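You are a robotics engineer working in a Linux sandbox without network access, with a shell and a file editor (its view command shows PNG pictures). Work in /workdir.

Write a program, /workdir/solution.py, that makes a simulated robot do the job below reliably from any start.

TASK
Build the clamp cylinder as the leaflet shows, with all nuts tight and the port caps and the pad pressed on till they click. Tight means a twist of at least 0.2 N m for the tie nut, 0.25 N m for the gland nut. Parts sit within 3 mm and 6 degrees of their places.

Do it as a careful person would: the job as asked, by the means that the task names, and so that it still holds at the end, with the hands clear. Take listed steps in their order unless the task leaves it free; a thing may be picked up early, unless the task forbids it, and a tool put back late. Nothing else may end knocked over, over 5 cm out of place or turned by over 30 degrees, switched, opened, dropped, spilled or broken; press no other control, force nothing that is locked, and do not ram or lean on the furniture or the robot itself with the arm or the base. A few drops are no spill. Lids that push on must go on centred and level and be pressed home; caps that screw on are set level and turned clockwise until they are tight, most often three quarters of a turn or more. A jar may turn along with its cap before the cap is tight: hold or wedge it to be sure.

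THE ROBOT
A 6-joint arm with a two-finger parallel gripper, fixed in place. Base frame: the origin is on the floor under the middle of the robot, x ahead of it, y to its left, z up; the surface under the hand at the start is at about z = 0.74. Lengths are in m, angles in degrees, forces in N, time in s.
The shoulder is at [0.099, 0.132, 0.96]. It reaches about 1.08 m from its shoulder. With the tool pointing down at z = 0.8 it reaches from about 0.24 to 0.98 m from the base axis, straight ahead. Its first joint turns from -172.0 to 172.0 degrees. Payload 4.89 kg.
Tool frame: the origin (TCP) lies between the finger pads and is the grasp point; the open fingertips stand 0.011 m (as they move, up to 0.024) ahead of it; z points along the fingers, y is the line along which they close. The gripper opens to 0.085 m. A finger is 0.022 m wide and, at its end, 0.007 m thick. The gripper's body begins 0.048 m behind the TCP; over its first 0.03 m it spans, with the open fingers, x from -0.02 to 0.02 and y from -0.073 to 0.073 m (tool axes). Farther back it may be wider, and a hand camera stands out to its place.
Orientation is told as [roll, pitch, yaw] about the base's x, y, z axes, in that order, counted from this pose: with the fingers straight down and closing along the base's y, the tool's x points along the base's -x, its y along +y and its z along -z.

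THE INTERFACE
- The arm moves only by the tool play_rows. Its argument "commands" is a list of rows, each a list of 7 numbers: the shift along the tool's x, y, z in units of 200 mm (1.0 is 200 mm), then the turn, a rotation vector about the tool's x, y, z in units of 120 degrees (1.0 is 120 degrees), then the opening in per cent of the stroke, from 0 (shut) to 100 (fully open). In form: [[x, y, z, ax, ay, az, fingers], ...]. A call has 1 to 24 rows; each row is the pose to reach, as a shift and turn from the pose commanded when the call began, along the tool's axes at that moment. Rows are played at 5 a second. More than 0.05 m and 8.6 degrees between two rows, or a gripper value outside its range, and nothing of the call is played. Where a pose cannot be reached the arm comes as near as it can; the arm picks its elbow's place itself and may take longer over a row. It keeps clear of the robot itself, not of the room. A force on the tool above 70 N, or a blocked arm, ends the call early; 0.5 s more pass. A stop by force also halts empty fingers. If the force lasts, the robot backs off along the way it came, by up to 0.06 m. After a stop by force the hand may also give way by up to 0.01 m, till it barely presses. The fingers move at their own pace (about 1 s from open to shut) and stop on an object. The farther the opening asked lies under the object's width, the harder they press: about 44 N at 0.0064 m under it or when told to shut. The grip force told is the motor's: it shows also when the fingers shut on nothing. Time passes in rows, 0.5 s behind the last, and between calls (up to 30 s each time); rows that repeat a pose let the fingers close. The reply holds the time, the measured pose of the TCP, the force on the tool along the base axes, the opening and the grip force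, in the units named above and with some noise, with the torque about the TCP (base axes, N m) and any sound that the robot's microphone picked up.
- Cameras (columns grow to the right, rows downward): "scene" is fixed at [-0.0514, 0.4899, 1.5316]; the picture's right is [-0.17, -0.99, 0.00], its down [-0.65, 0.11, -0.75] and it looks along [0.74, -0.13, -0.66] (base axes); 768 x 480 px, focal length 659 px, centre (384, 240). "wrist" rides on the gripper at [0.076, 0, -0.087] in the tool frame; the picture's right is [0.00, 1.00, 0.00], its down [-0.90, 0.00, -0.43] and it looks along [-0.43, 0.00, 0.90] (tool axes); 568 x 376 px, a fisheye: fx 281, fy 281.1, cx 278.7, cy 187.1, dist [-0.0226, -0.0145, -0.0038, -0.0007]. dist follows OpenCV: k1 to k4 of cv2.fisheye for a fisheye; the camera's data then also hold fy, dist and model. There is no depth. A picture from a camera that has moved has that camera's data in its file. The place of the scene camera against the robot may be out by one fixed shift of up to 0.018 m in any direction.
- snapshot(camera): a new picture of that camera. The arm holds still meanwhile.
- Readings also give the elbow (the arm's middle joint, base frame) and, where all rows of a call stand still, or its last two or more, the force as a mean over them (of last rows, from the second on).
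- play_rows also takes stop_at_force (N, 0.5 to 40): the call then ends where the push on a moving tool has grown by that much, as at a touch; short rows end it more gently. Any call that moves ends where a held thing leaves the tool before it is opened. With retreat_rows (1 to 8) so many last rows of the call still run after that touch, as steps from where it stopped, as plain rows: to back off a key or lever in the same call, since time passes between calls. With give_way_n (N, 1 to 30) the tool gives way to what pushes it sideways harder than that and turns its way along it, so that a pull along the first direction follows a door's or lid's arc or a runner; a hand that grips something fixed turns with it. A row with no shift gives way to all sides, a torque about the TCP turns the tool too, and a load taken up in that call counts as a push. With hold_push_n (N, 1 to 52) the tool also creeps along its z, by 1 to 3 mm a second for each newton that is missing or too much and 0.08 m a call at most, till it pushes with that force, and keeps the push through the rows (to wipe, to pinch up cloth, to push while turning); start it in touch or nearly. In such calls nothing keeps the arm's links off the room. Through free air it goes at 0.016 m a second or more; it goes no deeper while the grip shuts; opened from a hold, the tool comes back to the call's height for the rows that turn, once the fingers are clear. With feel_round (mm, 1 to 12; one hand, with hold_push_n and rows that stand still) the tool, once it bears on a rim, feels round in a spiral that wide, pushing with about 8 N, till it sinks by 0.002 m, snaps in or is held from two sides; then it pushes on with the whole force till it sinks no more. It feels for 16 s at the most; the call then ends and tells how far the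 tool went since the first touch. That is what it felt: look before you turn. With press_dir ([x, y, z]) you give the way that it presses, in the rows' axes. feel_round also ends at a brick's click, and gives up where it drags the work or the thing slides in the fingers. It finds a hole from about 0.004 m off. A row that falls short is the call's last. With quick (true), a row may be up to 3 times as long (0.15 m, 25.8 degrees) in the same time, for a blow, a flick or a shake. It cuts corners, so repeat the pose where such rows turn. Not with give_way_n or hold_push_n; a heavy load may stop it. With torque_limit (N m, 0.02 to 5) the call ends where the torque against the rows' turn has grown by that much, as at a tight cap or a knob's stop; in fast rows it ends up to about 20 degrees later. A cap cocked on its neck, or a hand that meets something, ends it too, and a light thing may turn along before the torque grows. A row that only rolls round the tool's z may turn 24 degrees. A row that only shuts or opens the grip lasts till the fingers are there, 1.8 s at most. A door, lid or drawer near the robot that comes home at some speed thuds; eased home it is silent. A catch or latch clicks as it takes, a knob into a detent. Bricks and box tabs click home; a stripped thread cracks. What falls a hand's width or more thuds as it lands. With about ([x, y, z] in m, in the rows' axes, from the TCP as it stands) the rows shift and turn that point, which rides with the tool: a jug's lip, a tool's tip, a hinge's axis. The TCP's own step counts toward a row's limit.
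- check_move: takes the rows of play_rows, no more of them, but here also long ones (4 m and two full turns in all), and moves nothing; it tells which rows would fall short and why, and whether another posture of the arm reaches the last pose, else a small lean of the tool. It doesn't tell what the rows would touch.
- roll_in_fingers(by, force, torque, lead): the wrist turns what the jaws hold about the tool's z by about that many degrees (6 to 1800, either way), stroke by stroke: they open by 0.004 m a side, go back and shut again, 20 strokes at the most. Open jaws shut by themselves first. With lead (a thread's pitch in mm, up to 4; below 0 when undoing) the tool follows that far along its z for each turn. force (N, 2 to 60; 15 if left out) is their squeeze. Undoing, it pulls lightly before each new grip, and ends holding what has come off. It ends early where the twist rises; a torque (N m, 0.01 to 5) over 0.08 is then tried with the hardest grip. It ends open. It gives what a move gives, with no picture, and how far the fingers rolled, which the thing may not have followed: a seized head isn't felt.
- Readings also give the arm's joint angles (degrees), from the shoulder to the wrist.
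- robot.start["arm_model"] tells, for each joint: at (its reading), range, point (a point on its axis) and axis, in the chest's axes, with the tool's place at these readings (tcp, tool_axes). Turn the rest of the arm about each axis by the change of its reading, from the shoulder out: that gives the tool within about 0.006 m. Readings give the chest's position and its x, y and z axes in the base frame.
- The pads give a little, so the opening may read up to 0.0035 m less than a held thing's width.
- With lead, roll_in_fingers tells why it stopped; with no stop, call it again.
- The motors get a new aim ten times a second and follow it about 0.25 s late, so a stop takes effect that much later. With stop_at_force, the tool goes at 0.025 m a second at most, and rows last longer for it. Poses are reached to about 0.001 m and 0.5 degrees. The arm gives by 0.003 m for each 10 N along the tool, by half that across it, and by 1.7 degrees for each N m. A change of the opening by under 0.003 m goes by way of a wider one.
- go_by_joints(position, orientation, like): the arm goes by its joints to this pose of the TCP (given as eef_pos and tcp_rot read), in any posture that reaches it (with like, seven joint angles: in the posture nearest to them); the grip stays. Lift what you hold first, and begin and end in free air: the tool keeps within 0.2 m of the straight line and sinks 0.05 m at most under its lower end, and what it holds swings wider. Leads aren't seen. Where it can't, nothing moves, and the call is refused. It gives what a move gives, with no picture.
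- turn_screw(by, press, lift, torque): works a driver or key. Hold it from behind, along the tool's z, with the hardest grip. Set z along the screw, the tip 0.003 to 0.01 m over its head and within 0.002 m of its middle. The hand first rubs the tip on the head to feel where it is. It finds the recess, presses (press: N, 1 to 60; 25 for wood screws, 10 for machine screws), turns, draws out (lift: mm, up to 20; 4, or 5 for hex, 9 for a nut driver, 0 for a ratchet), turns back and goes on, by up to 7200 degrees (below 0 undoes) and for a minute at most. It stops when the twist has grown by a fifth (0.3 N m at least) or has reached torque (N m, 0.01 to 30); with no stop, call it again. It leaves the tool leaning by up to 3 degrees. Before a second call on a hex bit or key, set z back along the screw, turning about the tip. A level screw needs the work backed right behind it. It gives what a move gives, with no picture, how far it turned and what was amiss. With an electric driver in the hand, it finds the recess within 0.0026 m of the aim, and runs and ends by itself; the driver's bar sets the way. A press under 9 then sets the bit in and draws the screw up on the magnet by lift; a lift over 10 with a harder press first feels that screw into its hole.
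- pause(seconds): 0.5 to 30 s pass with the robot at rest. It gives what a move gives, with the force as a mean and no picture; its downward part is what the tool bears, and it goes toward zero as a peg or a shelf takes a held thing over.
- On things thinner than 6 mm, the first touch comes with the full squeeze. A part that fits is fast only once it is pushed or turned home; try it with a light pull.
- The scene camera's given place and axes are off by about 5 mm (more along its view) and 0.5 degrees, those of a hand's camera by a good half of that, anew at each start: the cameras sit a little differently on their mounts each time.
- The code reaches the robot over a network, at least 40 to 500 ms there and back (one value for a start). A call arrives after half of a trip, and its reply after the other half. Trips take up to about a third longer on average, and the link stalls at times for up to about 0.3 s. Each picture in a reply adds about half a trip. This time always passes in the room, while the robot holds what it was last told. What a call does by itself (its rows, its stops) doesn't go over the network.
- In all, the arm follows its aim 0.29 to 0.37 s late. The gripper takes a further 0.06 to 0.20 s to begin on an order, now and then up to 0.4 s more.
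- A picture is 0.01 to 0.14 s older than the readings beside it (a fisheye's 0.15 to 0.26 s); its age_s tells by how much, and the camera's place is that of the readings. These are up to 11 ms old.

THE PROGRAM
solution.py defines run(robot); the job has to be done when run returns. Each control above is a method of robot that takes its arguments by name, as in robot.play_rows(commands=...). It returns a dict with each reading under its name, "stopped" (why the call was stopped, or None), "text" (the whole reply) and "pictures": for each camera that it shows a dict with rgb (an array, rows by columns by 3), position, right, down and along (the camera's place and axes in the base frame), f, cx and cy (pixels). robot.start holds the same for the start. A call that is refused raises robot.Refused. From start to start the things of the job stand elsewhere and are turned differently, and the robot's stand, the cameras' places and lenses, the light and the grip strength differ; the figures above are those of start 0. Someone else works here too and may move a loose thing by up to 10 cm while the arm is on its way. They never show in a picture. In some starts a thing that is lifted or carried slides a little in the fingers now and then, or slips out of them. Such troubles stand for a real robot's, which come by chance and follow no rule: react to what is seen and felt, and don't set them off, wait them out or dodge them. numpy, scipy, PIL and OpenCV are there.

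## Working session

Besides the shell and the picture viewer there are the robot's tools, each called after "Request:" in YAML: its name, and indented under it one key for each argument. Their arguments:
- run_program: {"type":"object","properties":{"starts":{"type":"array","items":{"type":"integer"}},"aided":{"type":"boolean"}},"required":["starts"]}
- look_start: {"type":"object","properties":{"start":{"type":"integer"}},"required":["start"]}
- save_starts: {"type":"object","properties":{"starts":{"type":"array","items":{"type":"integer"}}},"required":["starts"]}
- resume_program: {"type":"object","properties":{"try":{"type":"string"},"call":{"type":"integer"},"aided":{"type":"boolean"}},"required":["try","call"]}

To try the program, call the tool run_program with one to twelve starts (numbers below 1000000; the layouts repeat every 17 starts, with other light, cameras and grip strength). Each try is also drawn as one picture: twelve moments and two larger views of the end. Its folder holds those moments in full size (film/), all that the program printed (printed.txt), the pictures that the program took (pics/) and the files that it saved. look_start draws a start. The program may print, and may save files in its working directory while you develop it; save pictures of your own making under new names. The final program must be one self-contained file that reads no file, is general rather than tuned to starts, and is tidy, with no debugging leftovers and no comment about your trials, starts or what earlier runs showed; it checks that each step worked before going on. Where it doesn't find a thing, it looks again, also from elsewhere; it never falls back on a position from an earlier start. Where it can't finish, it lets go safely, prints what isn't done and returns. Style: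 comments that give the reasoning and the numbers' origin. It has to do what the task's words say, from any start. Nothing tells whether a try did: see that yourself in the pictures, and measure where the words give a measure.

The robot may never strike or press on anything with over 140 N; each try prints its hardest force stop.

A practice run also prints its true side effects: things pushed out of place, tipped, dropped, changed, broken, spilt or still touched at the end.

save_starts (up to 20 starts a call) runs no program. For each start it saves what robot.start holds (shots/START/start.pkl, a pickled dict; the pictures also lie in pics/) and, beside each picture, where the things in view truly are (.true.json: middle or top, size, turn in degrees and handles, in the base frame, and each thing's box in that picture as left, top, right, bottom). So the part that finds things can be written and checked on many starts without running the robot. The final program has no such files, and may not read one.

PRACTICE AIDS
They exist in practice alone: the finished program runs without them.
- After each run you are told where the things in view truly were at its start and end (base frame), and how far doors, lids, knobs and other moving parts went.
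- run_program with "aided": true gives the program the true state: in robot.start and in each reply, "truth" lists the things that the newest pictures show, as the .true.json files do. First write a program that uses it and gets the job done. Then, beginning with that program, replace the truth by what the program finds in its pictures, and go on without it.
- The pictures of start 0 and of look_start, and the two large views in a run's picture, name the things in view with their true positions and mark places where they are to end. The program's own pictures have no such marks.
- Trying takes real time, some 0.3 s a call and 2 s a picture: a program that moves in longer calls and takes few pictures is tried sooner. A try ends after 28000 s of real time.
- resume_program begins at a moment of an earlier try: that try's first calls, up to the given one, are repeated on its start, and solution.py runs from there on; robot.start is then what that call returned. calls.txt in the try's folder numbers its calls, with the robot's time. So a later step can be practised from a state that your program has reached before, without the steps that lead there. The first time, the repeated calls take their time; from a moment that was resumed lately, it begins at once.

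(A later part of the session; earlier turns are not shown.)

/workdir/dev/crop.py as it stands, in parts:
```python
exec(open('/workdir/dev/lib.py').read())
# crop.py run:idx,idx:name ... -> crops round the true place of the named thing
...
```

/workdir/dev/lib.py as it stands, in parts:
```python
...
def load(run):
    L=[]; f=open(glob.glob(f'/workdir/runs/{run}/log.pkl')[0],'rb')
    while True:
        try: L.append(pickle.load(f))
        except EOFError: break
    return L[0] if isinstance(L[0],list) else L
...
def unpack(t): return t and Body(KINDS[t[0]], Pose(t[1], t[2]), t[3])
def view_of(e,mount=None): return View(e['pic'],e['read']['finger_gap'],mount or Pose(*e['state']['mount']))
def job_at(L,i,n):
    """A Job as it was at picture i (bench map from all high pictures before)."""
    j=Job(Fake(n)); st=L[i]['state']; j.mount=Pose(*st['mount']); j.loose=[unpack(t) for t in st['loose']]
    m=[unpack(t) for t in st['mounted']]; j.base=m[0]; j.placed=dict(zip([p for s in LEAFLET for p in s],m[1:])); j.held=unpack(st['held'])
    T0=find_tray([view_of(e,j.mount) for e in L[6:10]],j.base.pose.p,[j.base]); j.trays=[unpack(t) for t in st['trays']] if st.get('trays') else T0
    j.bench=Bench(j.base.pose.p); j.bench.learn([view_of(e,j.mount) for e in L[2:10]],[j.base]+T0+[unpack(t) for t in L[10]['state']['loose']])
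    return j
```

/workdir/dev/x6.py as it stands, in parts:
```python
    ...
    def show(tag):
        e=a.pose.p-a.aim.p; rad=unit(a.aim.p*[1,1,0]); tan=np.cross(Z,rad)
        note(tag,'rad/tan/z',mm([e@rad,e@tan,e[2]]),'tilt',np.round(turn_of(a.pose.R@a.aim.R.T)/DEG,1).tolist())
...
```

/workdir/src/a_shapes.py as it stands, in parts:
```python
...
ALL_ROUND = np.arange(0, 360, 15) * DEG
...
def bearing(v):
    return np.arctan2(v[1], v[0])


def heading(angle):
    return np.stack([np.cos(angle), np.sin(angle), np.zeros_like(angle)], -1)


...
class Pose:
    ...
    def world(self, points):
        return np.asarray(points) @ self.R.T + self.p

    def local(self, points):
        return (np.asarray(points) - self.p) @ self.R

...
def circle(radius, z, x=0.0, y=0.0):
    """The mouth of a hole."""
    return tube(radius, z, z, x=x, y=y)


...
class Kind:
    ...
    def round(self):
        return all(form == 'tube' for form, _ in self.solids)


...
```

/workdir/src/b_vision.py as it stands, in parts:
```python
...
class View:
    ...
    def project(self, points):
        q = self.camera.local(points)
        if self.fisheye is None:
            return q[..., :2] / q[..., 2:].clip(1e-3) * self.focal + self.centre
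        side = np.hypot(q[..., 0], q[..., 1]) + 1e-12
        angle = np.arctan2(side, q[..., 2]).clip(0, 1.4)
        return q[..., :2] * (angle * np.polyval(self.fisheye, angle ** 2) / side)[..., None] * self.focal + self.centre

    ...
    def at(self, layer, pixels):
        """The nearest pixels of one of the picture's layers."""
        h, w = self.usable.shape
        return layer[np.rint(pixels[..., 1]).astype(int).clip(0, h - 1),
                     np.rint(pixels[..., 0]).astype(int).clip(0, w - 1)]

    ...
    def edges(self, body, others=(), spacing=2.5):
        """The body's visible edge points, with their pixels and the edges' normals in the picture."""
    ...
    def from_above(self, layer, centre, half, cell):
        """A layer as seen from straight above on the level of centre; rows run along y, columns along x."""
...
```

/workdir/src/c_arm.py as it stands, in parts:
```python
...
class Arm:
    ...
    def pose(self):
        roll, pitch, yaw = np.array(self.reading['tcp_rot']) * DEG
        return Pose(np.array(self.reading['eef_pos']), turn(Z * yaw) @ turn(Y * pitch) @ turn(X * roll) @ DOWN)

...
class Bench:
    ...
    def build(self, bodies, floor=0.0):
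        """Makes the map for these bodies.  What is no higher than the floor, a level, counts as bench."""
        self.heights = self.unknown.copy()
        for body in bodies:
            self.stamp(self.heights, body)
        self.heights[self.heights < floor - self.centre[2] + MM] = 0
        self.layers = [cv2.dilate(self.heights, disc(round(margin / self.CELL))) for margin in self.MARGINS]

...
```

```bash
cd /workdir && cat dev/crop.py; cat > dev/show.py <<'E'
exec(open('/workdir/dev/lib.py').read())
# usage: show.py run:pic ... ; draws the known bodies' edges
ims=[]
for a in sys.argv[1:]:
    run,i=a.split(':'); e=load(run)[int(i)]; v=view_of(e); im=v.rgb.copy(); st=e['state']
    im[~v.usable]=(im[~v.usable]*0.75).astype(np.uint8)
    B=[unpack(t) for t in st['loose']+st['mounted']+st['trays']]
    for b in B:
        for p in v.edges(b,B,5)[1]: cv2.circle(im,tuple(np.rint(p).astype(int)),0,(0,255,0),-1)
    cv2.putText(im,a,(5,15),0,.5,(255,255,0),1); ims.append(im)
while len(ims)%2: ims.append(0*ims[0])
cv2.imwrite('/workdir/v/show.png',np.vstack([np.hstack(ims[i:i+2]) for i in range(0,len(ims),2)])[...,::-1])
E
for n in 1 2 9 10 11; do grep -B1 "confirm.* 0.0 [01].0$\|confirm clamp pad.* 0.2[0-9] 1.0$" runs/018_start$n/trace.txt | grep snap | awk -v n=$n '{printf "018_start%s:%s ", n, $3}'; echo; done
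```

```text
exec(open('/workdir/dev/lib.py').read())
# crop.py run:idx,idx:name ... -> crops round the true place of the named thing
ims=[]
for a in sys.argv[1:]:
    run,idx,name=a.split(':'); L=load(run)
    for i in map(int,idx.split(',')):
        e=L[i]; v=view_of(e); c=[t for t in e['truth'] if t['name']==name] if e['truth'] else []
        P=np.array(e['read']['eef_pos'])
        u=v.project(np.array(min(c,key=lambda t:np.linalg.norm(t['centre']-P)-0.05*(t['tilt']>30))['centre'])) if c else np.array([284,188])
        h=50; x,y=np.clip(u,h,[568-h,376-h]).astype(int)
        im=cv2.resize(v.rgb[y-h:y+h,x-h:x+h,::-1],(260,260),interpolation=cv2.INTER_CUBIC); cv2.putText(im,f'{run[-2:]}:{i}',(4,14),0,0.5,(0,255,255),1); ims.append(im[::1])
while len(ims)%5: ims.append(ims[0]*0)
cv2.imwrite('/workdir/v/a.png',np.vstack([np.hstack(ims[i:i+5]) for i in range(0,len(ims),5)]))
018_start1:38 018_start1:47 018_start1:56 018_start1:65 018_start1:74 018_start1:128 018_start1:137 018_start1:146 018_start1:155 018_start1:164 018_start1:173 
018_start2:125 018_start2:134 018_start2:143 018_start2:152 018_start2:161 018_start2:170 
018_start9:32 018_start9:50 018_start9:59 018_start9:68 
018_start10:39 018_start10:48 018_start10:57 018_start10:66 018_start10:75 018_start10:84 018_start10:93 
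018_start11:113 018_start11:122 018_start11:131 018_start11:140 018_start11:149 018_start11:158 
```

```bash
cd /workdir && python3 dev/show.py 018_start1:38 018_start1:128 018_start2:125 018_start9:32 018_start10:39 018_start11:113
```

```text
(no output)
```

View /workdir/v/show.png

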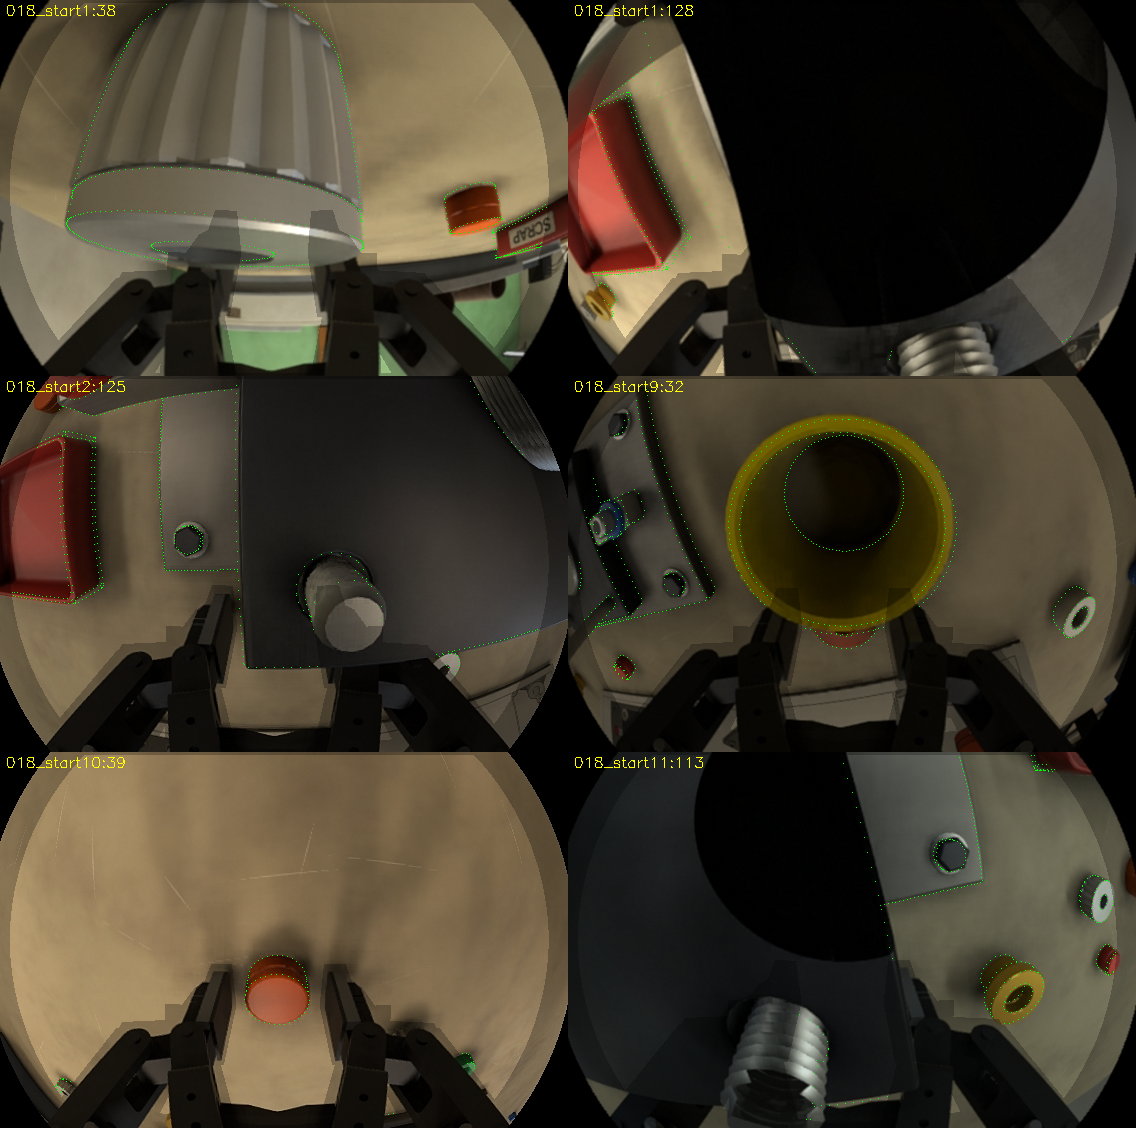

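```bash
cd /workdir && grep -A14 "=== TEST barrel" runs/018_start0/trace.txt | cut -c1-220; grep -A42 "=== TEST tie nut carry" runs/018_start7/trace.txt | tail -12 | cut -c1-220;  grep -A100 "=== TEST tie nut carry" runs/018_start5/trace.txt | grep -v "fits" | cut -c1-200 | tail -5
```

```text
   # === TEST barrel lift
   # grasp barrel 0 [195, 0, 0] 0
339 t749/1203 play 3  tcp [80.2, -117.6, 108.9] [0.0, -0.2, 30.1] F [0.4, -0.3, 0.3] T [0.02, 0.01, 0.01] g 36.5 0 
340 t752/1205 play 9  tcp [409.4, -117.4, 109.8] [-0.1, 0.0, 15.3] F [0.2, -0.5, -0.3] T [0.01, 0.05, -0.03] g 74.2 0 
341 snap 125
   # confirm barrel [1.2, -4.2, 0.0] 0.57 0.88 1.0
342 t756/1211 play 6  tcp [404.8, -115.5, 101.4] [-0.1, 0.0, 15.3] F [0.6, -0.8, -0.5] T [-0.01, 0.01, 0.01] g 74.2 0 
343 t757/1211 play 2  tcp [406.4, -115.7, 101.2] [-0.1, 0.0, 14.8] F [-0.4, -0.0, -0.3] T [0.01, 0.02, 0.04] g 74.2 0 
344 t758/1212 play 2  tcp [405.4, -116.3, 101.2] [-0.1, 0.0, 14.8] F [0.0, -0.3, -0.6] T [0.0, -0.01, -0.02] g 74.2 0 
345 t760/1214 play 13 stop_at_f=5 tcp [405.0, -115.9, 84.3] [0.3, 0.0, 14.8] F [-1.0, -0.4, 1.1] T [-0.02, -0.06, -0.02] g 74.2 0 stopped in row 7: FORCE
   # TROUBLE the fingers met something on the way down
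346 t761/1215 play 2  tcp [404.5, -115.2, 129.1] [0.0, 0.0, 14.9] F [0.4, 0.4, -0.7] T [0.01, 0.0, 0.02] g 74.2 0 
347 t763/1217 play 5  tcp [403.5, -105.3, 301.0] [0.0, 0.0, 14.9] F [0.6, 0.4, 0.6] T [0.02, -0.01, -0.01] g 74.2 0 
348 t766/1220 play 15  tcp [-205.0, 2.4, 298.0] [0.4, -0.2, 44.7] F [-0.1, -0.8, 0.1] T [0.01, 0.01, -0.01] g 85.5 0 
349 snap 126
   # survey 9 [('tie nut', 0.44)] missing [] tray [([-200.2, -31.3, 0.0], np.float64(0.45))]
216 t444/797 play 21  tcp [-369.9, 114.8, 65.7] [-0.1, -12.1, 151.0] F [0.4, 0.5, 0.3] T [-0.01, -0.01, 0.02] g 85.0 0 
217 snap 67
218 t446/801 play 2  tcp [-370.5, 115.6, 96.2] [-0.1, -12.1, 151.0] F [0.4, -0.4, -0.5] T [0.02, -0.01, -0.02] g 85.0 0 
219 t449/804 play 16  tcp [-425.4, 63.9, 95.0] [-0.1, -12.1, 30.9] F [0.0, -0.4, -0.1] T [-0.01, -0.01, -0.01] g 85.0 0 
220 snap 68
221 t454/811 play 18  tcp [-360.9, 120.6, 64.3] [-0.1, -11.9, -89.1] F [-0.5, 0.1, 0.5] T [0.0, -0.01, 0.0] g 85.0 0 
222 snap 69
   # fits tie nut [(180, 0, 0.4, 0.32), (90, -167, 0.17, 0.14), (90, -169, 0.17, 0.14), (90, -149, 0.15, 0.14)]
   # examined [-446.4, 51.0] tie nut tilt 180 at [-448.9, 47.4, 7.7] score 0.40 close 0.32 colour 0.99
   # examine True truth [-448.0, 47.2, 7.5] 180
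   # grasp tie nut 180 [180, 43, 90] 0.0
   # grasp tie nut 0 [285, 0, 0] 0
445 t1007/1558 play 21  tcp [-43.3, 21.9, 185.5] [-0.1, 0.1, 104.9] F [-0.6, 0.3, 0.9] T [0.0, -0.02, 0.0] g 42.3 0 
446 snap 133
   # confirm tie nut [-0.4, 0.0, 0.0] 0.55 0.96 1.0
447 t1009/1562 play 6  tcp [-43.5, 21.8, 177.6] [-0.1, 0.1, 104.9] F [0.4, 0.9, -0.1] T [-0.06, 0.01, 0.02] g 42.3 0 
```

```bash
cd /workdir && awk '/=== TEST tie nut carry/{p=1} /=== RESULT/{p=0} p' runs/018_start5/trace.txt | grep "#\|FORCE" | grep -v "fits\|examine [TF]" | cut -c1-200
```

```text
   # === TEST tie nut carry
   # grasp tie nut 0 [180, 0, 0] 0
   # confirm tie nut [0.3, 0.6, 0.0] 0.54 0.96 1.0
   # confirm tie nut [0.3, -0.1, 0.0] 0.66 0.96 1.0
   # drop at [-43.0, 22.3, 170.2]
   # TROUBLE DROPPED carry
   # LANDED {(-42.4, 23.1, 104.6): 0}
   # survey 7 [('tie nut', 0.37)] missing ['clamp pad'] tray [([-333.3, 58.7, 0.0], np.float64(0.3))]
   # examined [-378.0, 84.4] tie nut tilt 0 at [-371.2, 81.1, 10.7] score 0.21 close 0.15 colour 0.73
   # examined [-43.3, 21.8] tie nut tilt 0 at [-43.4, 22.7, 104.8] score 0.59 close 0.47 colour 0.99
   # examined [-465.5, 105.5] clamp pad tilt 90 at [-473.9, 95.9, 14.4] score 0.14 close 0.12 colour 0.00
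   # examined [-203.4, -365.9] clamp pad tilt 90 at [-198.8, -363.5, 14.4] score 0.32 close 0.24 colour 0.00
   # examined [-169.3, -160.7] clamp pad tilt 90 at [-157.7, -159.8, 14.4] score 0.14 close 0.15 colour 0.00
   # examined [459.0, -338.0] clamp pad tilt 90 at [460.6, -349.6, 14.4] score 0.07 close 0.07 colour 0.00
   # grasp tie nut 0 [285, 0, 0] 0
   # confirm tie nut [-0.4, 0.0, 0.0] 0.55 0.96 1.0
   # confirm tie nut [0.3, 0.2, 0.0] 0.6 0.96 1.0
   # HELD truth [-42.4, 22.1, 123.6] 0
   # TROUBLE it slipped out of the fingers
   # LANDED {(-371.6, 83.7, 14.6): 14, (-27.8, 117.2, 7.6): 0}
   # survey 7 [('tie nut', 0.53)] missing ['clamp pad'] tray [([-339.2, 58.6, 0.0], np.float64(0.33))]
   # examined [-27.7, 117.7] tie nut tilt 0 at [-28.6, 117.4, 7.7] score 0.55 close 0.46 colour 0.99
   # grasp tie nut 0 [315, 0, 0] 0
   # confirm tie nut [0.1, -0.3, 0.0] 0.58 0.96 1.0
   # confirm tie nut [-0.3, 0.5, 0.0] 0.59 0.96 1.0
   # HELD truth [-27.8, 117.2, 26.6] 0
486 t1092/1681 play 14 stop_at_f=4 foot [-27.9, 116.5, -0.1] [0.0, -0.1, 134.9] F [-0.5, 0.1, -0.4] T [-0.03, -0.02, 0.0] g 24.1 30 stopped in row 13: FORCE
```

```bash
cd /workdir && awk '/=== TEST tie nut tray/{p=1} /=== TEST tie nut carry/{p=0} p' runs/018_start5/trace.txt | grep -v "fits\|examine [TF]" | cut -c1-200 | sed -n '9,62p'; python3 dev/show.py 018_start0:125 018_start0:129
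```

```text
244 snap 70
   # confirm tie nut [0.0, 0.0, 0.0] -0.0 0.0 1.0
   # TROUBLE it is no longer where it was seen
245 t550/931 play 2  tcp [-6.3, 139.5, 59.4] [-0.3, 0.0, 44.9] F [0.4, -0.2, 0.0] T [0.0, 0.0, -0.02] g 41.7 0 
246 t553/933 play 7  tcp [-5.6, 138.8, 299.2] [-0.3, 0.0, 44.9] F [0.5, 0.1, 0.2] T [-0.01, 0.01, 0.02] g 41.7 0 
247 t555/935 play 7  tcp [-196.9, -3.1, 299.0] [-0.4, -0.2, 29.6] F [-0.4, 1.0, -0.2] T [-0.0, 0.03, 0.0] g 85.4 0 
248 snap 71
249 t557/939 play 6  tcp [-214.2, 203.3, 299.9] [-0.2, -0.2, 29.7] F [1.0, -0.2, -0.8] T [-0.01, 0.03, 0.02] g 85.4 0 
250 snap 72
251 t561/944 play 11  tcp [226.5, 201.9, 298.7] [-0.4, -0.4, 29.8] F [0.5, 0.6, -0.7] T [0.03, 0.0, -0.03] g 85.4 0 
252 snap 73
253 t564/948 play 7  tcp [225.7, -28.2, 297.6] [-0.3, 0.1, 29.7] F [-0.1, 0.3, 0.9] T [-0.03, 0.01, 0.02] g 85.4 0 
254 snap 74
   # LANDED {(52.9, 198.6, 7.6): 0}
   # survey 9 [('tie nut', 0.54)] missing [] tray [([-199.5, -30.5, 0.0], np.float64(0.44))]
255 t580/981 play 21  tcp [54.7, 198.4, 64.7] [0.1, -12.1, -73.8] F [-0.4, 1.0, 0.7] T [0.03, -0.01, -0.04] g 85.4 0 
256 snap 75
257 t584/986 play 16  tcp [54.3, 200.0, 65.2] [-0.3, -11.9, 46.0] F [-0.2, -0.3, 1.0] T [-0.02, -0.03, 0.02] g 85.4 0 
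258 snap 76
259 t589/991 play 16  tcp [52.5, 199.5, 64.6] [0.0, -11.6, 166.0] F [-0.9, 0.2, -0.7] T [0.03, -0.04, -0.04] g 85.4 0 
260 snap 77
   # examined [53.4, 199.3] tie nut tilt 0 at [52.0, 199.0, 7.7] score 0.54 close 0.45 colour 0.99
   # grasp tie nut 0 [255, 0, 0] 0
261 t594/1003 play 2  tcp [52.7, 199.6, 87.8] [-0.1, -11.6, 165.9] F [0.3, -0.5, -0.6] T [0.01, -0.01, 0.0] g 85.4 0 
262 t597/1005 play 12  tcp [51.8, 198.9, 87.6] [-0.5, 0.0, 74.9] F [0.1, -0.6, 0.7] T [-0.02, -0.0, -0.01] g 42.4 0 
263 snap 78
   # confirm tie nut [-0.1, 0.3, 0.0] 0.59 0.96 1.0
264 t599/1008 play 6  tcp [53.0, 198.6, 79.7] [-0.5, 0.0, 75.0] F [0.2, -0.1, -0.7] T [0.0, -0.02, 0.0] g 42.4 0 
265 t601/1009 play 2  tcp [52.2, 199.2, 79.7] [0.0, -0.1, 75.0] F [-1.2, -0.2, 0.0] T [-0.01, 0.02, 0.02] g 42.4 0 
266 t604/1011 play 13 stop_at_f=5 tcp [51.7, 198.4, 27.8] [0.0, -0.1, 75.0] F [-0.2, 0.1, 0.3] T [0.01, 0.0, 0.01] g 42.4 0 
267 snap 79
   # confirm tie nut [-0.0, 0.2, 0.0] 0.61 0.96 1.0
268 t606/1015 play 2  tcp [51.9, 199.0, 28.1] [0.0, -0.1, 75.0] F [0.0, -0.1, 0.3] T [-0.02, -0.02, -0.03] g 25.4 30 
269 t608/1017 play 3  foot [52.4, 197.8, 59.1] [0.0, -0.1, 75.0] F [0.5, -0.6, -0.7] T [0.01, 0.02, -0.01] g 25.4 29 
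270 t611/1022 play 11  foot [-231.9, -9.8, 39.3] [0.1, 0.2, 45.1] F [-0.3, -0.6, 0.0] T [0.01, -0.02, 0.01] g 25.4 29 
   # drop at [-231.9, -9.8, 39.3]
271 t613/1025 play 2  foot [-231.9, -9.8, 39.5] [0.1, 0.2, 45.1] F [-0.0, 0.2, -0.0] T [0.02, 0.01, 0.0] g 37.9 0 
   # TROUBLE DROPPED tray
272 t614/1027 play 2  tcp [-231.7, -8.7, 98.2] [0.1, 0.1, 45.1] F [-0.2, -1.2, -1.3] T [-0.03, -0.0, 0.01] g 37.9 0 
273 t616/1028 play 6  tcp [-213.9, 14.2, 300.5] [0.1, 0.1, 45.1] F [0.3, -0.6, -0.6] T [0.02, -0.02, 0.02] g 37.9 0 
274 t619/1030 play 7  tcp [-202.7, 0.2, 299.1] [0.1, 0.1, 89.6] F [0.1, -0.2, -0.4] T [-0.0, 0.01, -0.03] g 85.1 0 
275 snap 80
276 t621/1034 play 6  tcp [-220.3, 205.8, 299.2] [0.2, -0.2, 89.6] F [-0.6, 0.8, -0.4] T [0.02, 0.0, 0.02] g 85.1 0 
277 snap 81
278 t625/1038 play 11  tcp [218.6, 205.5, 300.1] [0.1, -0.1, 89.7] F [-0.0, 0.5, -0.1] T [0.01, 0.0, -0.03] g 85.1 0 
279 snap 82
280 t627/1043 play 7  tcp [219.4, -24.7, 301.6] [0.1, 0.3, 89.6] F [-0.5, 0.8, -0.4] T [-0.0, 0.03, 0.02] g 85.1 0 
281 snap 83
   # LANDED {(-238.2, -8.7, 10.6): 0}
   # survey 9 [('tie nut', 0.54)] missing [] tray [([-199.3, -29.1, 0.0], np.float64(0.48))]
282 t642/1073 play 18  tcp [-240.1, -8.2, 67.3] [-0.2, -12.0, 161.7] F [0.5, -0.3, -0.3] T [0.04, -0.02, 0.05] g 85.1 0 
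283 snap 84
284 t646/1079 play 16  tcp [-239.5, -7.9, 67.6] [0.1, -11.8, 41.7] F [0.4, 0.1, 0.5] T [0.0, -0.02, 0.02] g 85.1 0 
285 snap 85
```

View /workdir/v/show.png

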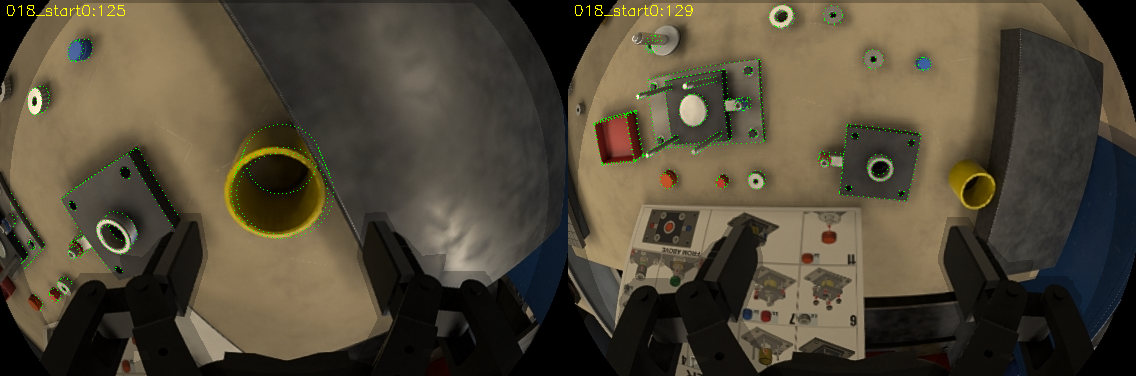

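```bash
cd /workdir && awk '/=== TEST tie nut tray/{p=1} /=== TEST tie nut carry/{p=0} p' runs/018_start5/trace.txt | grep -v "fits\|examine [TF]" | cut -c1-200 | sed -n '65,140p' | grep -v snap | head -48; cat > dev/map.py <<'E'
exec(open('/workdir/dev/lib.py').read())
ims=[]
for a in sys.argv[1:]:
    run=a; n=int(run.split('start')[1]); L=load(run); j=job_at(L,10,n%17); j.bench.build(j.bodies); B=j.bench
    im=np.dstack([np.uint8(np.clip(B.heights*2500,0,255))]*3); im[B.bare&(B.heights==0)]=(60,40,0)
    v=[view_of(e,j.mount) for e in L[6:10]]
    c=sum(w.from_above(w.rgb*w.usable[...,None],B.centre+Z*0.06,B.HALF,B.CELL) for w in v)/np.maximum(sum(w.from_above(w.usable,B.centre+Z*0.06,B.HALF,B.CELL) for w in v),1)[...,None]
    c=np.uint8(c.clip(0,255))[...,::-1].copy(); e=cv2.Canny(np.uint8(B.unknown>0)*255,50,100); c[e>0]=(0,255,0)
    ims.append(np.hstack([im,c])[::-1])
cv2.imwrite('/workdir/v/map.png',np.vstack(ims))
E
python3 dev/map.py 018_start0 018_start7
```

```text
   # examined [-239.6, -9.3] tie nut tilt 0 at [-239.1, -8.3, 10.7] score 0.65 close 0.46 colour 0.96
   # grasp tie nut 0 [270, 0, 0] 0
288 t655/1094 play 2  tcp [-234.6, -1.8, 91.0] [-0.2, -12.0, -78.1] F [0.4, 0.1, -0.5] T [-0.04, -0.03, 0.03] g 85.1 0 
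289 t660/1097 play 22  tcp [-240.1, -7.8, 90.9] [0.1, -0.2, 89.9] F [0.2, -0.4, 0.6] T [0.01, 0.01, 0.02] g 42.3 0 
   # confirm tie nut [-0.4, 0.4, 0.0] 0.59 0.96 1.0
291 t662/1102 play 6  tcp [-240.2, -7.9, 83.1] [0.1, -0.2, 89.8] F [-0.2, -0.1, 0.1] T [-0.02, -0.0, 0.02] g 42.3 0 
292 t664/1103 play 2  tcp [-238.3, -8.7, 82.8] [0.1, -0.2, 89.9] F [0.3, -0.7, -0.5] T [0.03, 0.0, 0.02] g 42.3 0 
293 t667/1105 play 13 stop_at_f=5 tcp [-238.0, -8.5, 31.0] [0.1, -0.2, 89.8] F [-0.6, 0.4, -0.2] T [0.04, 0.0, -0.01] g 42.3 0 
   # confirm tie nut [-0.2, 0.3, 0.0] 0.7 0.96 1.0
295 t674/1115 play 2  tcp [-238.0, -8.6, 31.5] [-0.2, -0.1, 89.8] F [-0.2, -0.0, 0.6] T [-0.03, -0.03, -0.02] g 28.3 30 
296 t675/1117 play 2  foot [-238.1, -9.0, 22.0] [-0.3, 0.1, 89.9] F [0.0, -0.1, -1.7] T [0.03, 0.02, 0.01] g 28.3 30 
   # HELD truth [-237.2, -6.7, 30.6] 1
298 t677/1122 play 2  foot [-238.2, -9.1, 42.4] [-0.3, 0.1, 89.9] F [-0.1, 0.3, -0.5] T [0.04, 0.06, 0.02] g 28.0 29 
299 t679/1125 play 7  foot [-373.4, 80.7, 20.4] [0.0, 0.4, 89.9] F [-0.3, 1.2, -1.5] T [0.01, 0.0, 0.06] g 26.6 30 
300 t681/1129 play 14 stop_at_f=4 foot [-372.9, 80.5, 18.7] [0.4, 0.1, 89.9] F [0.1, 0.1, 0.8] T [-0.04, -0.06, -0.03] g 26.6 30 stopped in row 4: FORCE
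301 t682/1131 play 2  tcp [-373.1, 80.9, 47.4] [0.0, 0.3, 89.9] F [0.1, -0.0, 0.0] T [0.01, 0.03, -0.01] g 36.0 0 
302 t683/1133 play 2  tcp [-373.3, 80.3, 77.4] [0.0, 0.3, 89.9] F [0.2, -0.9, 0.2] T [-0.01, -0.01, 0.03] g 36.0 0 
   # === RESULT tie nut tray ok 70
   # === TEST tie nut base
   # grasp tie nut 0 [225, 0, 0] 0
303 t685/1134 play 2  tcp [-373.4, 80.2, 87.6] [0.0, 0.3, 89.9] F [0.4, -0.4, -0.7] T [-0.01, -0.01, -0.01] g 36.0 0 
304 t688/1136 play 11  tcp [64.5, 153.4, 87.5] [-0.1, 0.1, 44.9] F [-0.2, 0.6, 0.9] T [0.01, -0.01, 0.01] g 42.1 0 
   # confirm tie nut [1.2, 0.2, 0.0] 0.55 0.96 1.0
306 t690/1140 play 6  tcp [62.7, 153.1, 80.4] [0.0, 0.2, 45.0] F [0.2, -0.1, -0.2] T [0.02, -0.02, -0.02] g 42.1 0 
307 t694/1143 play 13 stop_at_f=5 tcp [62.4, 153.5, 28.3] [0.0, 0.2, 45.0] F [-0.2, -0.1, -0.5] T [0.03, -0.01, -0.02] g 42.1 0 
   # confirm tie nut [-0.1, 0.2, 0.0] 0.55 0.96 1.0
309 t696/1147 play 2  tcp [62.3, 153.5, 28.5] [0.0, 0.2, 45.0] F [-0.0, 0.1, 0.1] T [-0.01, -0.03, 0.02] g 25.3 30 
310 t698/1151 play 4  foot [62.0, 152.6, 109.8] [0.0, 0.2, 45.0] F [0.2, -0.5, -0.2] T [0.0, 0.0, -0.03] g 25.3 30 
311 t700/1154 play 8  foot [75.6, 48.3, 39.7] [-0.4, 0.0, 15.0] F [0.3, 0.1, -1.0] T [-0.02, -0.0, 0.02] g 25.3 30 
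   # drop at [75.6, 48.3, 39.7]
312 t702/1155 play 2  foot [75.5, 48.2, 39.9] [-0.4, 0.0, 15.0] F [0.0, -0.0, -0.1] T [-0.03, 0.01, 0.0] g 37.3 0 
   # TROUBLE DROPPED base
313 t703/1156 play 2  tcp [76.4, 48.5, 99.4] [-0.4, 0.0, 15.0] F [-0.2, -0.1, -0.5] T [0.01, 0.03, -0.02] g 37.3 0 
314 t705/1157 play 6  tcp [76.0, 47.9, 299.6] [-0.4, 0.0, 15.0] F [-0.4, 0.7, -0.2] T [-0.01, 0.03, 0.04] g 37.3 0 
315 t710/1159 play 18  tcp [-200.7, 4.6, 298.8] [0.3, 0.1, 149.9] F [-0.6, -0.2, -0.8] T [0.01, -0.01, -0.02] g 85.0 0 
317 t712/1163 play 6  tcp [-225.0, 203.4, 299.1] [0.1, 0.1, 149.9] F [0.8, -0.4, -0.4] T [0.0, -0.02, 0.02] g 85.0 0 
319 t716/1167 play 11  tcp [215.9, 202.8, 299.9] [-0.1, 0.3, 149.7] F [0.1, 0.2, 0.1] T [0.01, 0.03, -0.01] g 85.0 0 
321 t718/1172 play 7  tcp [215.3, -28.1, 299.4] [0.3, -0.1, 149.8] F [0.3, 0.0, -0.2] T [-0.01, -0.0, 0.01] g 85.0 0 
   # LANDED {(55.1, 136.6, 6.6): 180}
   # survey 8 [('tie nut', 0.36)] missing ['clamp pad'] tray [([-334.9, 58.7, 0.0], np.float64(0.42))]
323 t728/1188 play 13  tcp [40.3, 138.8, 79.2] [0.2, -12.2, 170.5] F [0.1, 0.5, 0.0] T [0.03, 0.03, -0.01] g 85.0 0 
325 t733/1194 play 18  tcp [53.3, 136.1, 65.5] [0.0, -11.7, 50.6] F [0.2, 0.2, 0.7] T [-0.02, -0.02, 0.0] g 85.0 0 
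327 t735/1197 play 2  tcp [53.5, 136.2, 85.2] [0.0, -11.7, 50.6] F [-0.4, -0.0, -0.3] T [0.03, 0.03, 0.0] g 85.0 0 
328 t739/1201 play 18  tcp [53.7, 134.2, 65.0] [0.0, -12.2, -69.5] F [0.4, -0.1, -0.2] T [0.01, -0.01, -0.02] g 85.0 0 
   # examined [52.8, 135.1] tie nut tilt 180 at [55.3, 136.1, 7.7] score 0.50 close 0.40 colour 0.99
   # grasp tie nut 180 [225, 43, 90] 0.0
330 t747/1214 play 2  tcp [53.7, 134.6, 87.8] [0.0, -12.2, -69.5] F [-0.4, 0.1, -0.3] T [0.02, -0.03, -0.01] g 85.0 0 
331 t751/1218 play 16  tcp [63.7, 145.1, 88.2] [0.1, -42.9, 45.0] F [-1.1, -0.2, -0.5] T [0.02, 0.02, 0.01] g 41.9 0 
   # fits scrap tray [(0, 0, 0.52, 0.32), (0, 0, 0.52, 0.32), (0, 0, 0.53, 0.32), (0, 0, 0.53, 0.32)]
   # fits scrap tray [(0, 0, 0.52, 0.3), (0, 0, 0.52, 0.3), (0, 0, 0.28, 0.22), (0, 0, 0.28, 0.22)]
```

View /workdir/v/map.png

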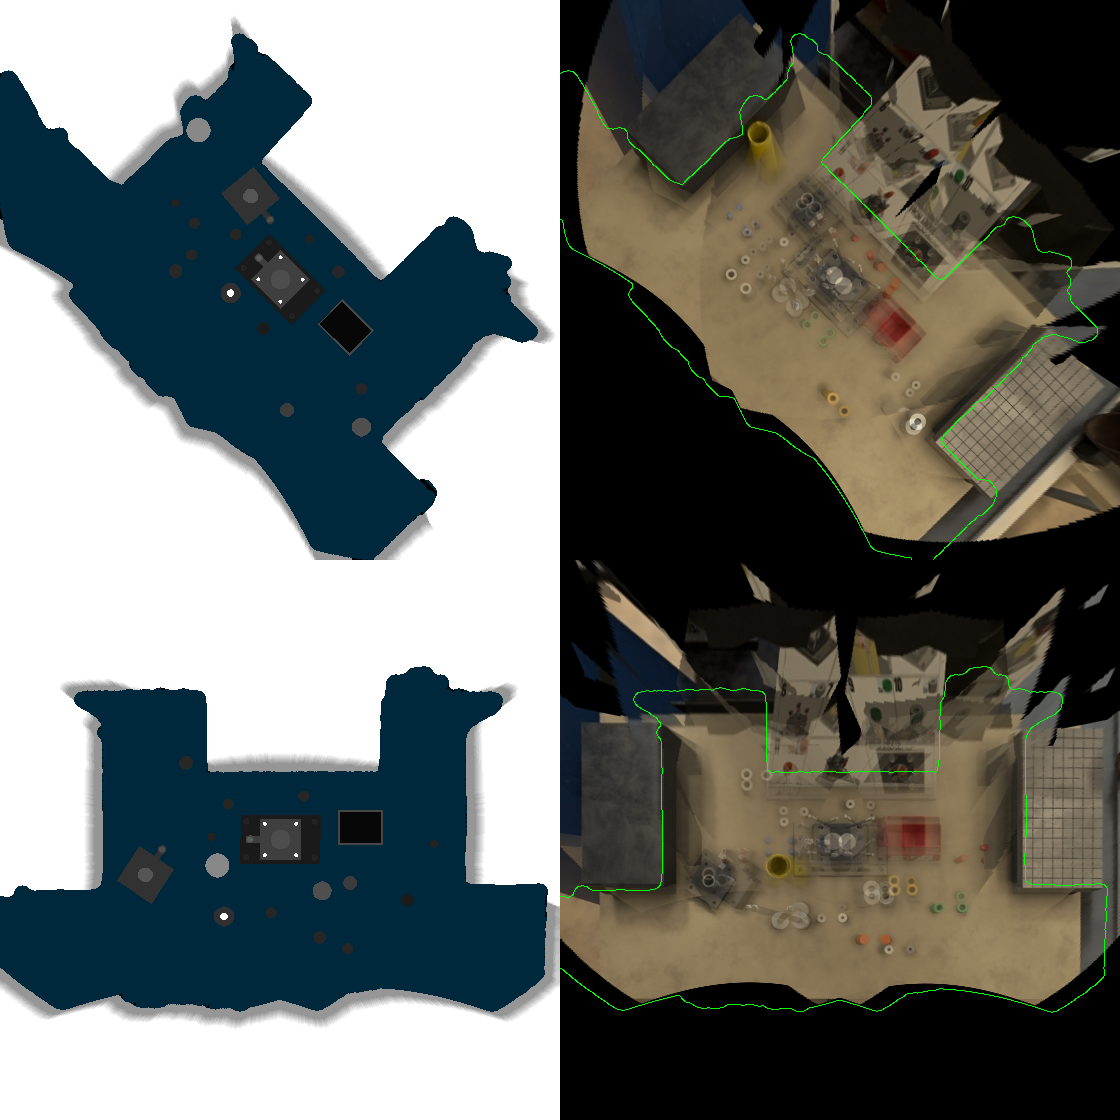

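```bash
cd /workdir && for n in 0 1 2 3 4 5 6 7 8 9 10 11; do awk -v n=$n '/=== TEST/{buf=n" "$4" "$5" "$6" "$7":"} /TROUBLE/{ if ($0 !~ /DROPPED/) {s=$0; sub(/.*TROUBLE/,"",s); buf=buf" |"s}} /# examined/{buf=buf" E"} /# drag/{buf=buf" DRAG"} /# grasp/{ if ($0 !~ / 0 \[[0-9]+, 0, 0\] 0/) {s=$0; sub(/.*grasp [a-z ]*/,"",s); buf=buf" G("s")"}} /HELD/{buf=buf" held tilt "$NF} /=== RESULT/{if ($0 !~ /FAILED/ && buf !~ /: E held tilt [01]$/ && buf !~ /: held tilt [01]$/) print buf}' runs/018_start$n/trace.txt; done; grep -h " g [0-9.]* [2-4][0-9]" runs/01[5-8]_*/trace.txt | awk '{for(i=1;i<=NF;i++) if($i=="g") print int($(i+1)*2)/2}' | sort -n | uniq -c | awk '$1>3{printf "%s:%s ", $2,$1}'
```

```text
0 stop ring base : E held tilt 180
0 head lift  : | it is no longer where it was seen held tilt 0
0 tie nut leaflet : E G(0 [225, 12, 0] 0) E held tilt 0
0 stop ring lift : E held tilt 180
1 tie nut tray : E E E E E E | there is no room for the fingers E held tilt 0
2 gland bush lift : E G(74 [-162, 43, 74] 0.0) E held tilt 0
2 blue port cap base: E G(180 [225, 43, 90] 0.0) G(90 [135, -47, -90] 0.0) E held tilt 0
3 stop ring base : E E held tilt 0
3 stop ring carry : E G(90 [144, 0, 0] 0) G(90 [234, -47, -90] 0.0) E held tilt 180
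4 wiper tray  : E DRAG E G(0 [195, 12, 0] 0) E held tilt 0
4 blue port cap lift: E G(90 [336, -47, -90] 0.0) E held tilt 0
4 red port cap lift: E G(180 [195, 43, 90] 0.0) G(90 [345, -47, -90] 0.0) E held tilt 0
4 tie nut carry : | it slipped out of the fingers E held tilt 0
5 gland bush leaflet : G(0 [225, 34, 0] 0) E E held tilt 0
5 tie nut tray : | it is no longer where it was seen E E held tilt 1
5 tie nut base : E G(180 [225, 43, 90] 0.0) G(90 [165, 43, 90] 0.0) E held tilt 0
5 tie nut carry : E E E E E E held tilt 0 | it slipped out of the fingers E held tilt 0
6 barrel lift  : | it is no longer where it was seen E E held tilt 0
7 clamp pad carry : E G(90 [-40, 43, 90] 0.0) E | it is no longer where it was seen E held tilt 0
7 red port cap leaflet: G(0 [210, 12, 0] 0) E E G(0 [90, -12, 0] 0) E held tilt 0
8 wiper carry  : E G(90 [126, 0, 0] 0) G(90 [-174, 43, 90] 0.0) E held tilt 180
8 red port cap lift: E G(90 [252, 0, 0] 0) G(90 [-138, 43, 90] 0.0) E held tilt 0
8 tie nut lift : E G(90 [259, -47, -90] 0.0) E held tilt 0
11 gland nut base : E E G(180 [255, 43, 90] 0.0) G(90 [-104, 43, 90] 0.0) E held tilt 0
11 gland bush leaflet : E | it slipped out of the fingers E G(74 [92, -12, 0] 0) G(74 [122, -47, -74] 0.0) E held tilt 0
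0:31 14.5:4 15.5:164 16:61 17:5 17.5:42 18:51 18.5:83 19:5 23.5:467 24:1123 24.5:306 25:378 25.5:765 26:201 27.5:7 28:28 28.5:53 29:40 29.5:24 30:4 30.5:46 31:62 31.5:56 32:50 32.5:39 33:15 34.5:30 35:51 35.5:60 36:47 45:81 45.5:77 46:61 56.5:48 57:45 57.5:46 58:25 
```

```bash
cd /workdir && cat > dev/tint.py <<'E'
exec(open('/workdir/dev/lib.py').read())
import itertools
R={k:[] for k in ('clamp pad','red port cap')}
for run in sorted(glob.glob('/workdir/runs/018_*'))+sorted(glob.glob('/workdir/runs/017_*')):
    L=load(run.split('/')[-1]); out={}
    for e in L:
        if not e['state'] or 'dist' not in e['pic']: continue
        P=np.array(e['read']['eef_pos'])
        for t in e['state']['loose']:
            if t[0] in R and np.linalg.norm((t[1]-P)[:2])<0.012 and len(out.get(t[0],[]))<2:
                b=unpack(t); v=view_of(e); u=v.project(b.pose.world(heading(ALL_ROUND)*0.6*b.kind.width/2+Z*b.kind.height)); w=v.project(b.pose.world(heading(bearing(b.pose.local(v.camera.p))+np.arange(-4,5)*.2)*b.kind.width/2+Z*b.kind.height/2))
                out.setdefault(t[0],[]).append((np.median(v.at(v.tint,u),0).round(2).tolist(),np.median(v.at(v.tint,w),0).round(2).tolist()))
    for k in out: print(run[-11:],k,[[[round(x,2) for x in q] for q in o] for o in out[k]])
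E
python3 dev/tint.py | sort -k2,2
```

```text
/017_start0 clamp pad [[[-0.36, 0.75, -0.68], [-0.86, 0.64, -0.48]], [[-0.45, 0.76, -0.63], [-1.08, 0.78, -0.84]]]
/017_start3 clamp pad [[[-0.25, 0.65, -0.32], [-1.08, 0.61, -0.4]], [[-0.16, 0.59, -0.17], [-1.51, 0.78, -0.67]]]
/018_start0 clamp pad [[[-0.2, 0.66, -0.34], [-0.83, 0.61, -0.44]], [[-0.26, 0.6, -0.19], [-1.09, 0.75, -0.71]]]
/018_start3 clamp pad [[[-0.27, 0.66, -0.35], [-1.04, 0.61, -0.37]], [[-0.16, 0.6, -0.18], [-1.47, 0.78, -0.64]]]
/018_start6 clamp pad [[[-0.6, 0.82, -1.41], [-0.6, 0.68, -0.65]]]
/018_start7 clamp pad [[[-0.43, 0.76, -0.82], [-1.15, 0.63, -0.46]], [[-0.33, 0.67, -0.32], [-1.52, 0.79, -0.78]]]
/018_start8 clamp pad [[[-0.33, 0.71, -0.54], [-1.01, 0.52, -0.32]], [[-0.47, 0.63, -0.26], [-1.32, 0.69, -0.65]]]
/018_start9 clamp pad [[[-0.49, 0.79, -0.93], [-1.04, 0.63, -0.47]], [[-0.56, 0.76, -0.59], [-1.44, 0.8, -0.6]]]
017_start13 clamp pad [[[-0.26, 0.69, -0.4], [-1.09, 0.62, -0.46]], [[-0.23, 0.6, -0.19], [-1.44, 0.78, -0.59]]]
018_start10 clamp pad [[[-0.35, 0.71, -0.51], [-1.14, 0.64, -0.5]], [[-0.04, 0.44, -0.03], [-1.37, 0.74, -0.66]]]
/017_start0 red port cap [[[-0.28, 0.99, 0.06], [-1.01, 0.9, -0.08]], [[-0.23, 0.87, 0.09], [-1.27, 1.04, -0.09]]]
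/017_start3 red port cap [[[-0.25, 0.86, 0.1], [-1.22, 0.82, -0.13]], [[-0.31, 0.67, 0.13], [-1.7, 1.07, -0.08]]]
/018_start1 red port cap [[[-0.12, 0.76, 0.11], [-1.08, 0.76, -0.12]], [[0.06, 0.35, 0.15], [-1.6, 0.88, -0.13]]]
/018_start2 red port cap [[[-0.23, 0.92, 0.07], [-1.11, 0.77, -0.09]], [[-0.35, 0.68, 0.11], [-1.64, 1.02, -0.04]]]
/018_start4 red port cap [[[-0.28, 0.91, 0.08], [-1.24, 0.77, -0.11]], [[-0.4, 0.71, 0.11], [-1.7, 1.08, -0.12]]]
/018_start5 red port cap [[[-0.28, 0.93, 0.08], [-1.14, 0.75, -0.15]], [[-0.46, 0.73, 0.11], [-1.63, 1.08, -0.11]]]
/018_start7 red port cap [[[-0.19, 0.84, 0.08], [-1.23, 0.93, -0.09]], [[-0.12, 0.59, 0.12], [-1.68, 1.17, -0.08]]]
/018_start8 red port cap [[[-0.28, 0.92, 0.07], [-1.07, 0.8, -0.06]], [[-0.46, 0.72, 0.11], [-1.7, 0.98, -0.11]]]
017_start13 red port cap [[[-0.22, 0.88, 0.08], [-1.16, 0.77, -0.07]], [[-0.45, 0.63, 0.13], [-1.8, 1.2, -0.04]]]
018_start11 red port cap [[[-0.2, 0.95, 0.07], [-0.99, 0.74, -0.04]], [[-0.3, 0.71, 0.12], [-1.53, 0.93, -0.07]]]
```

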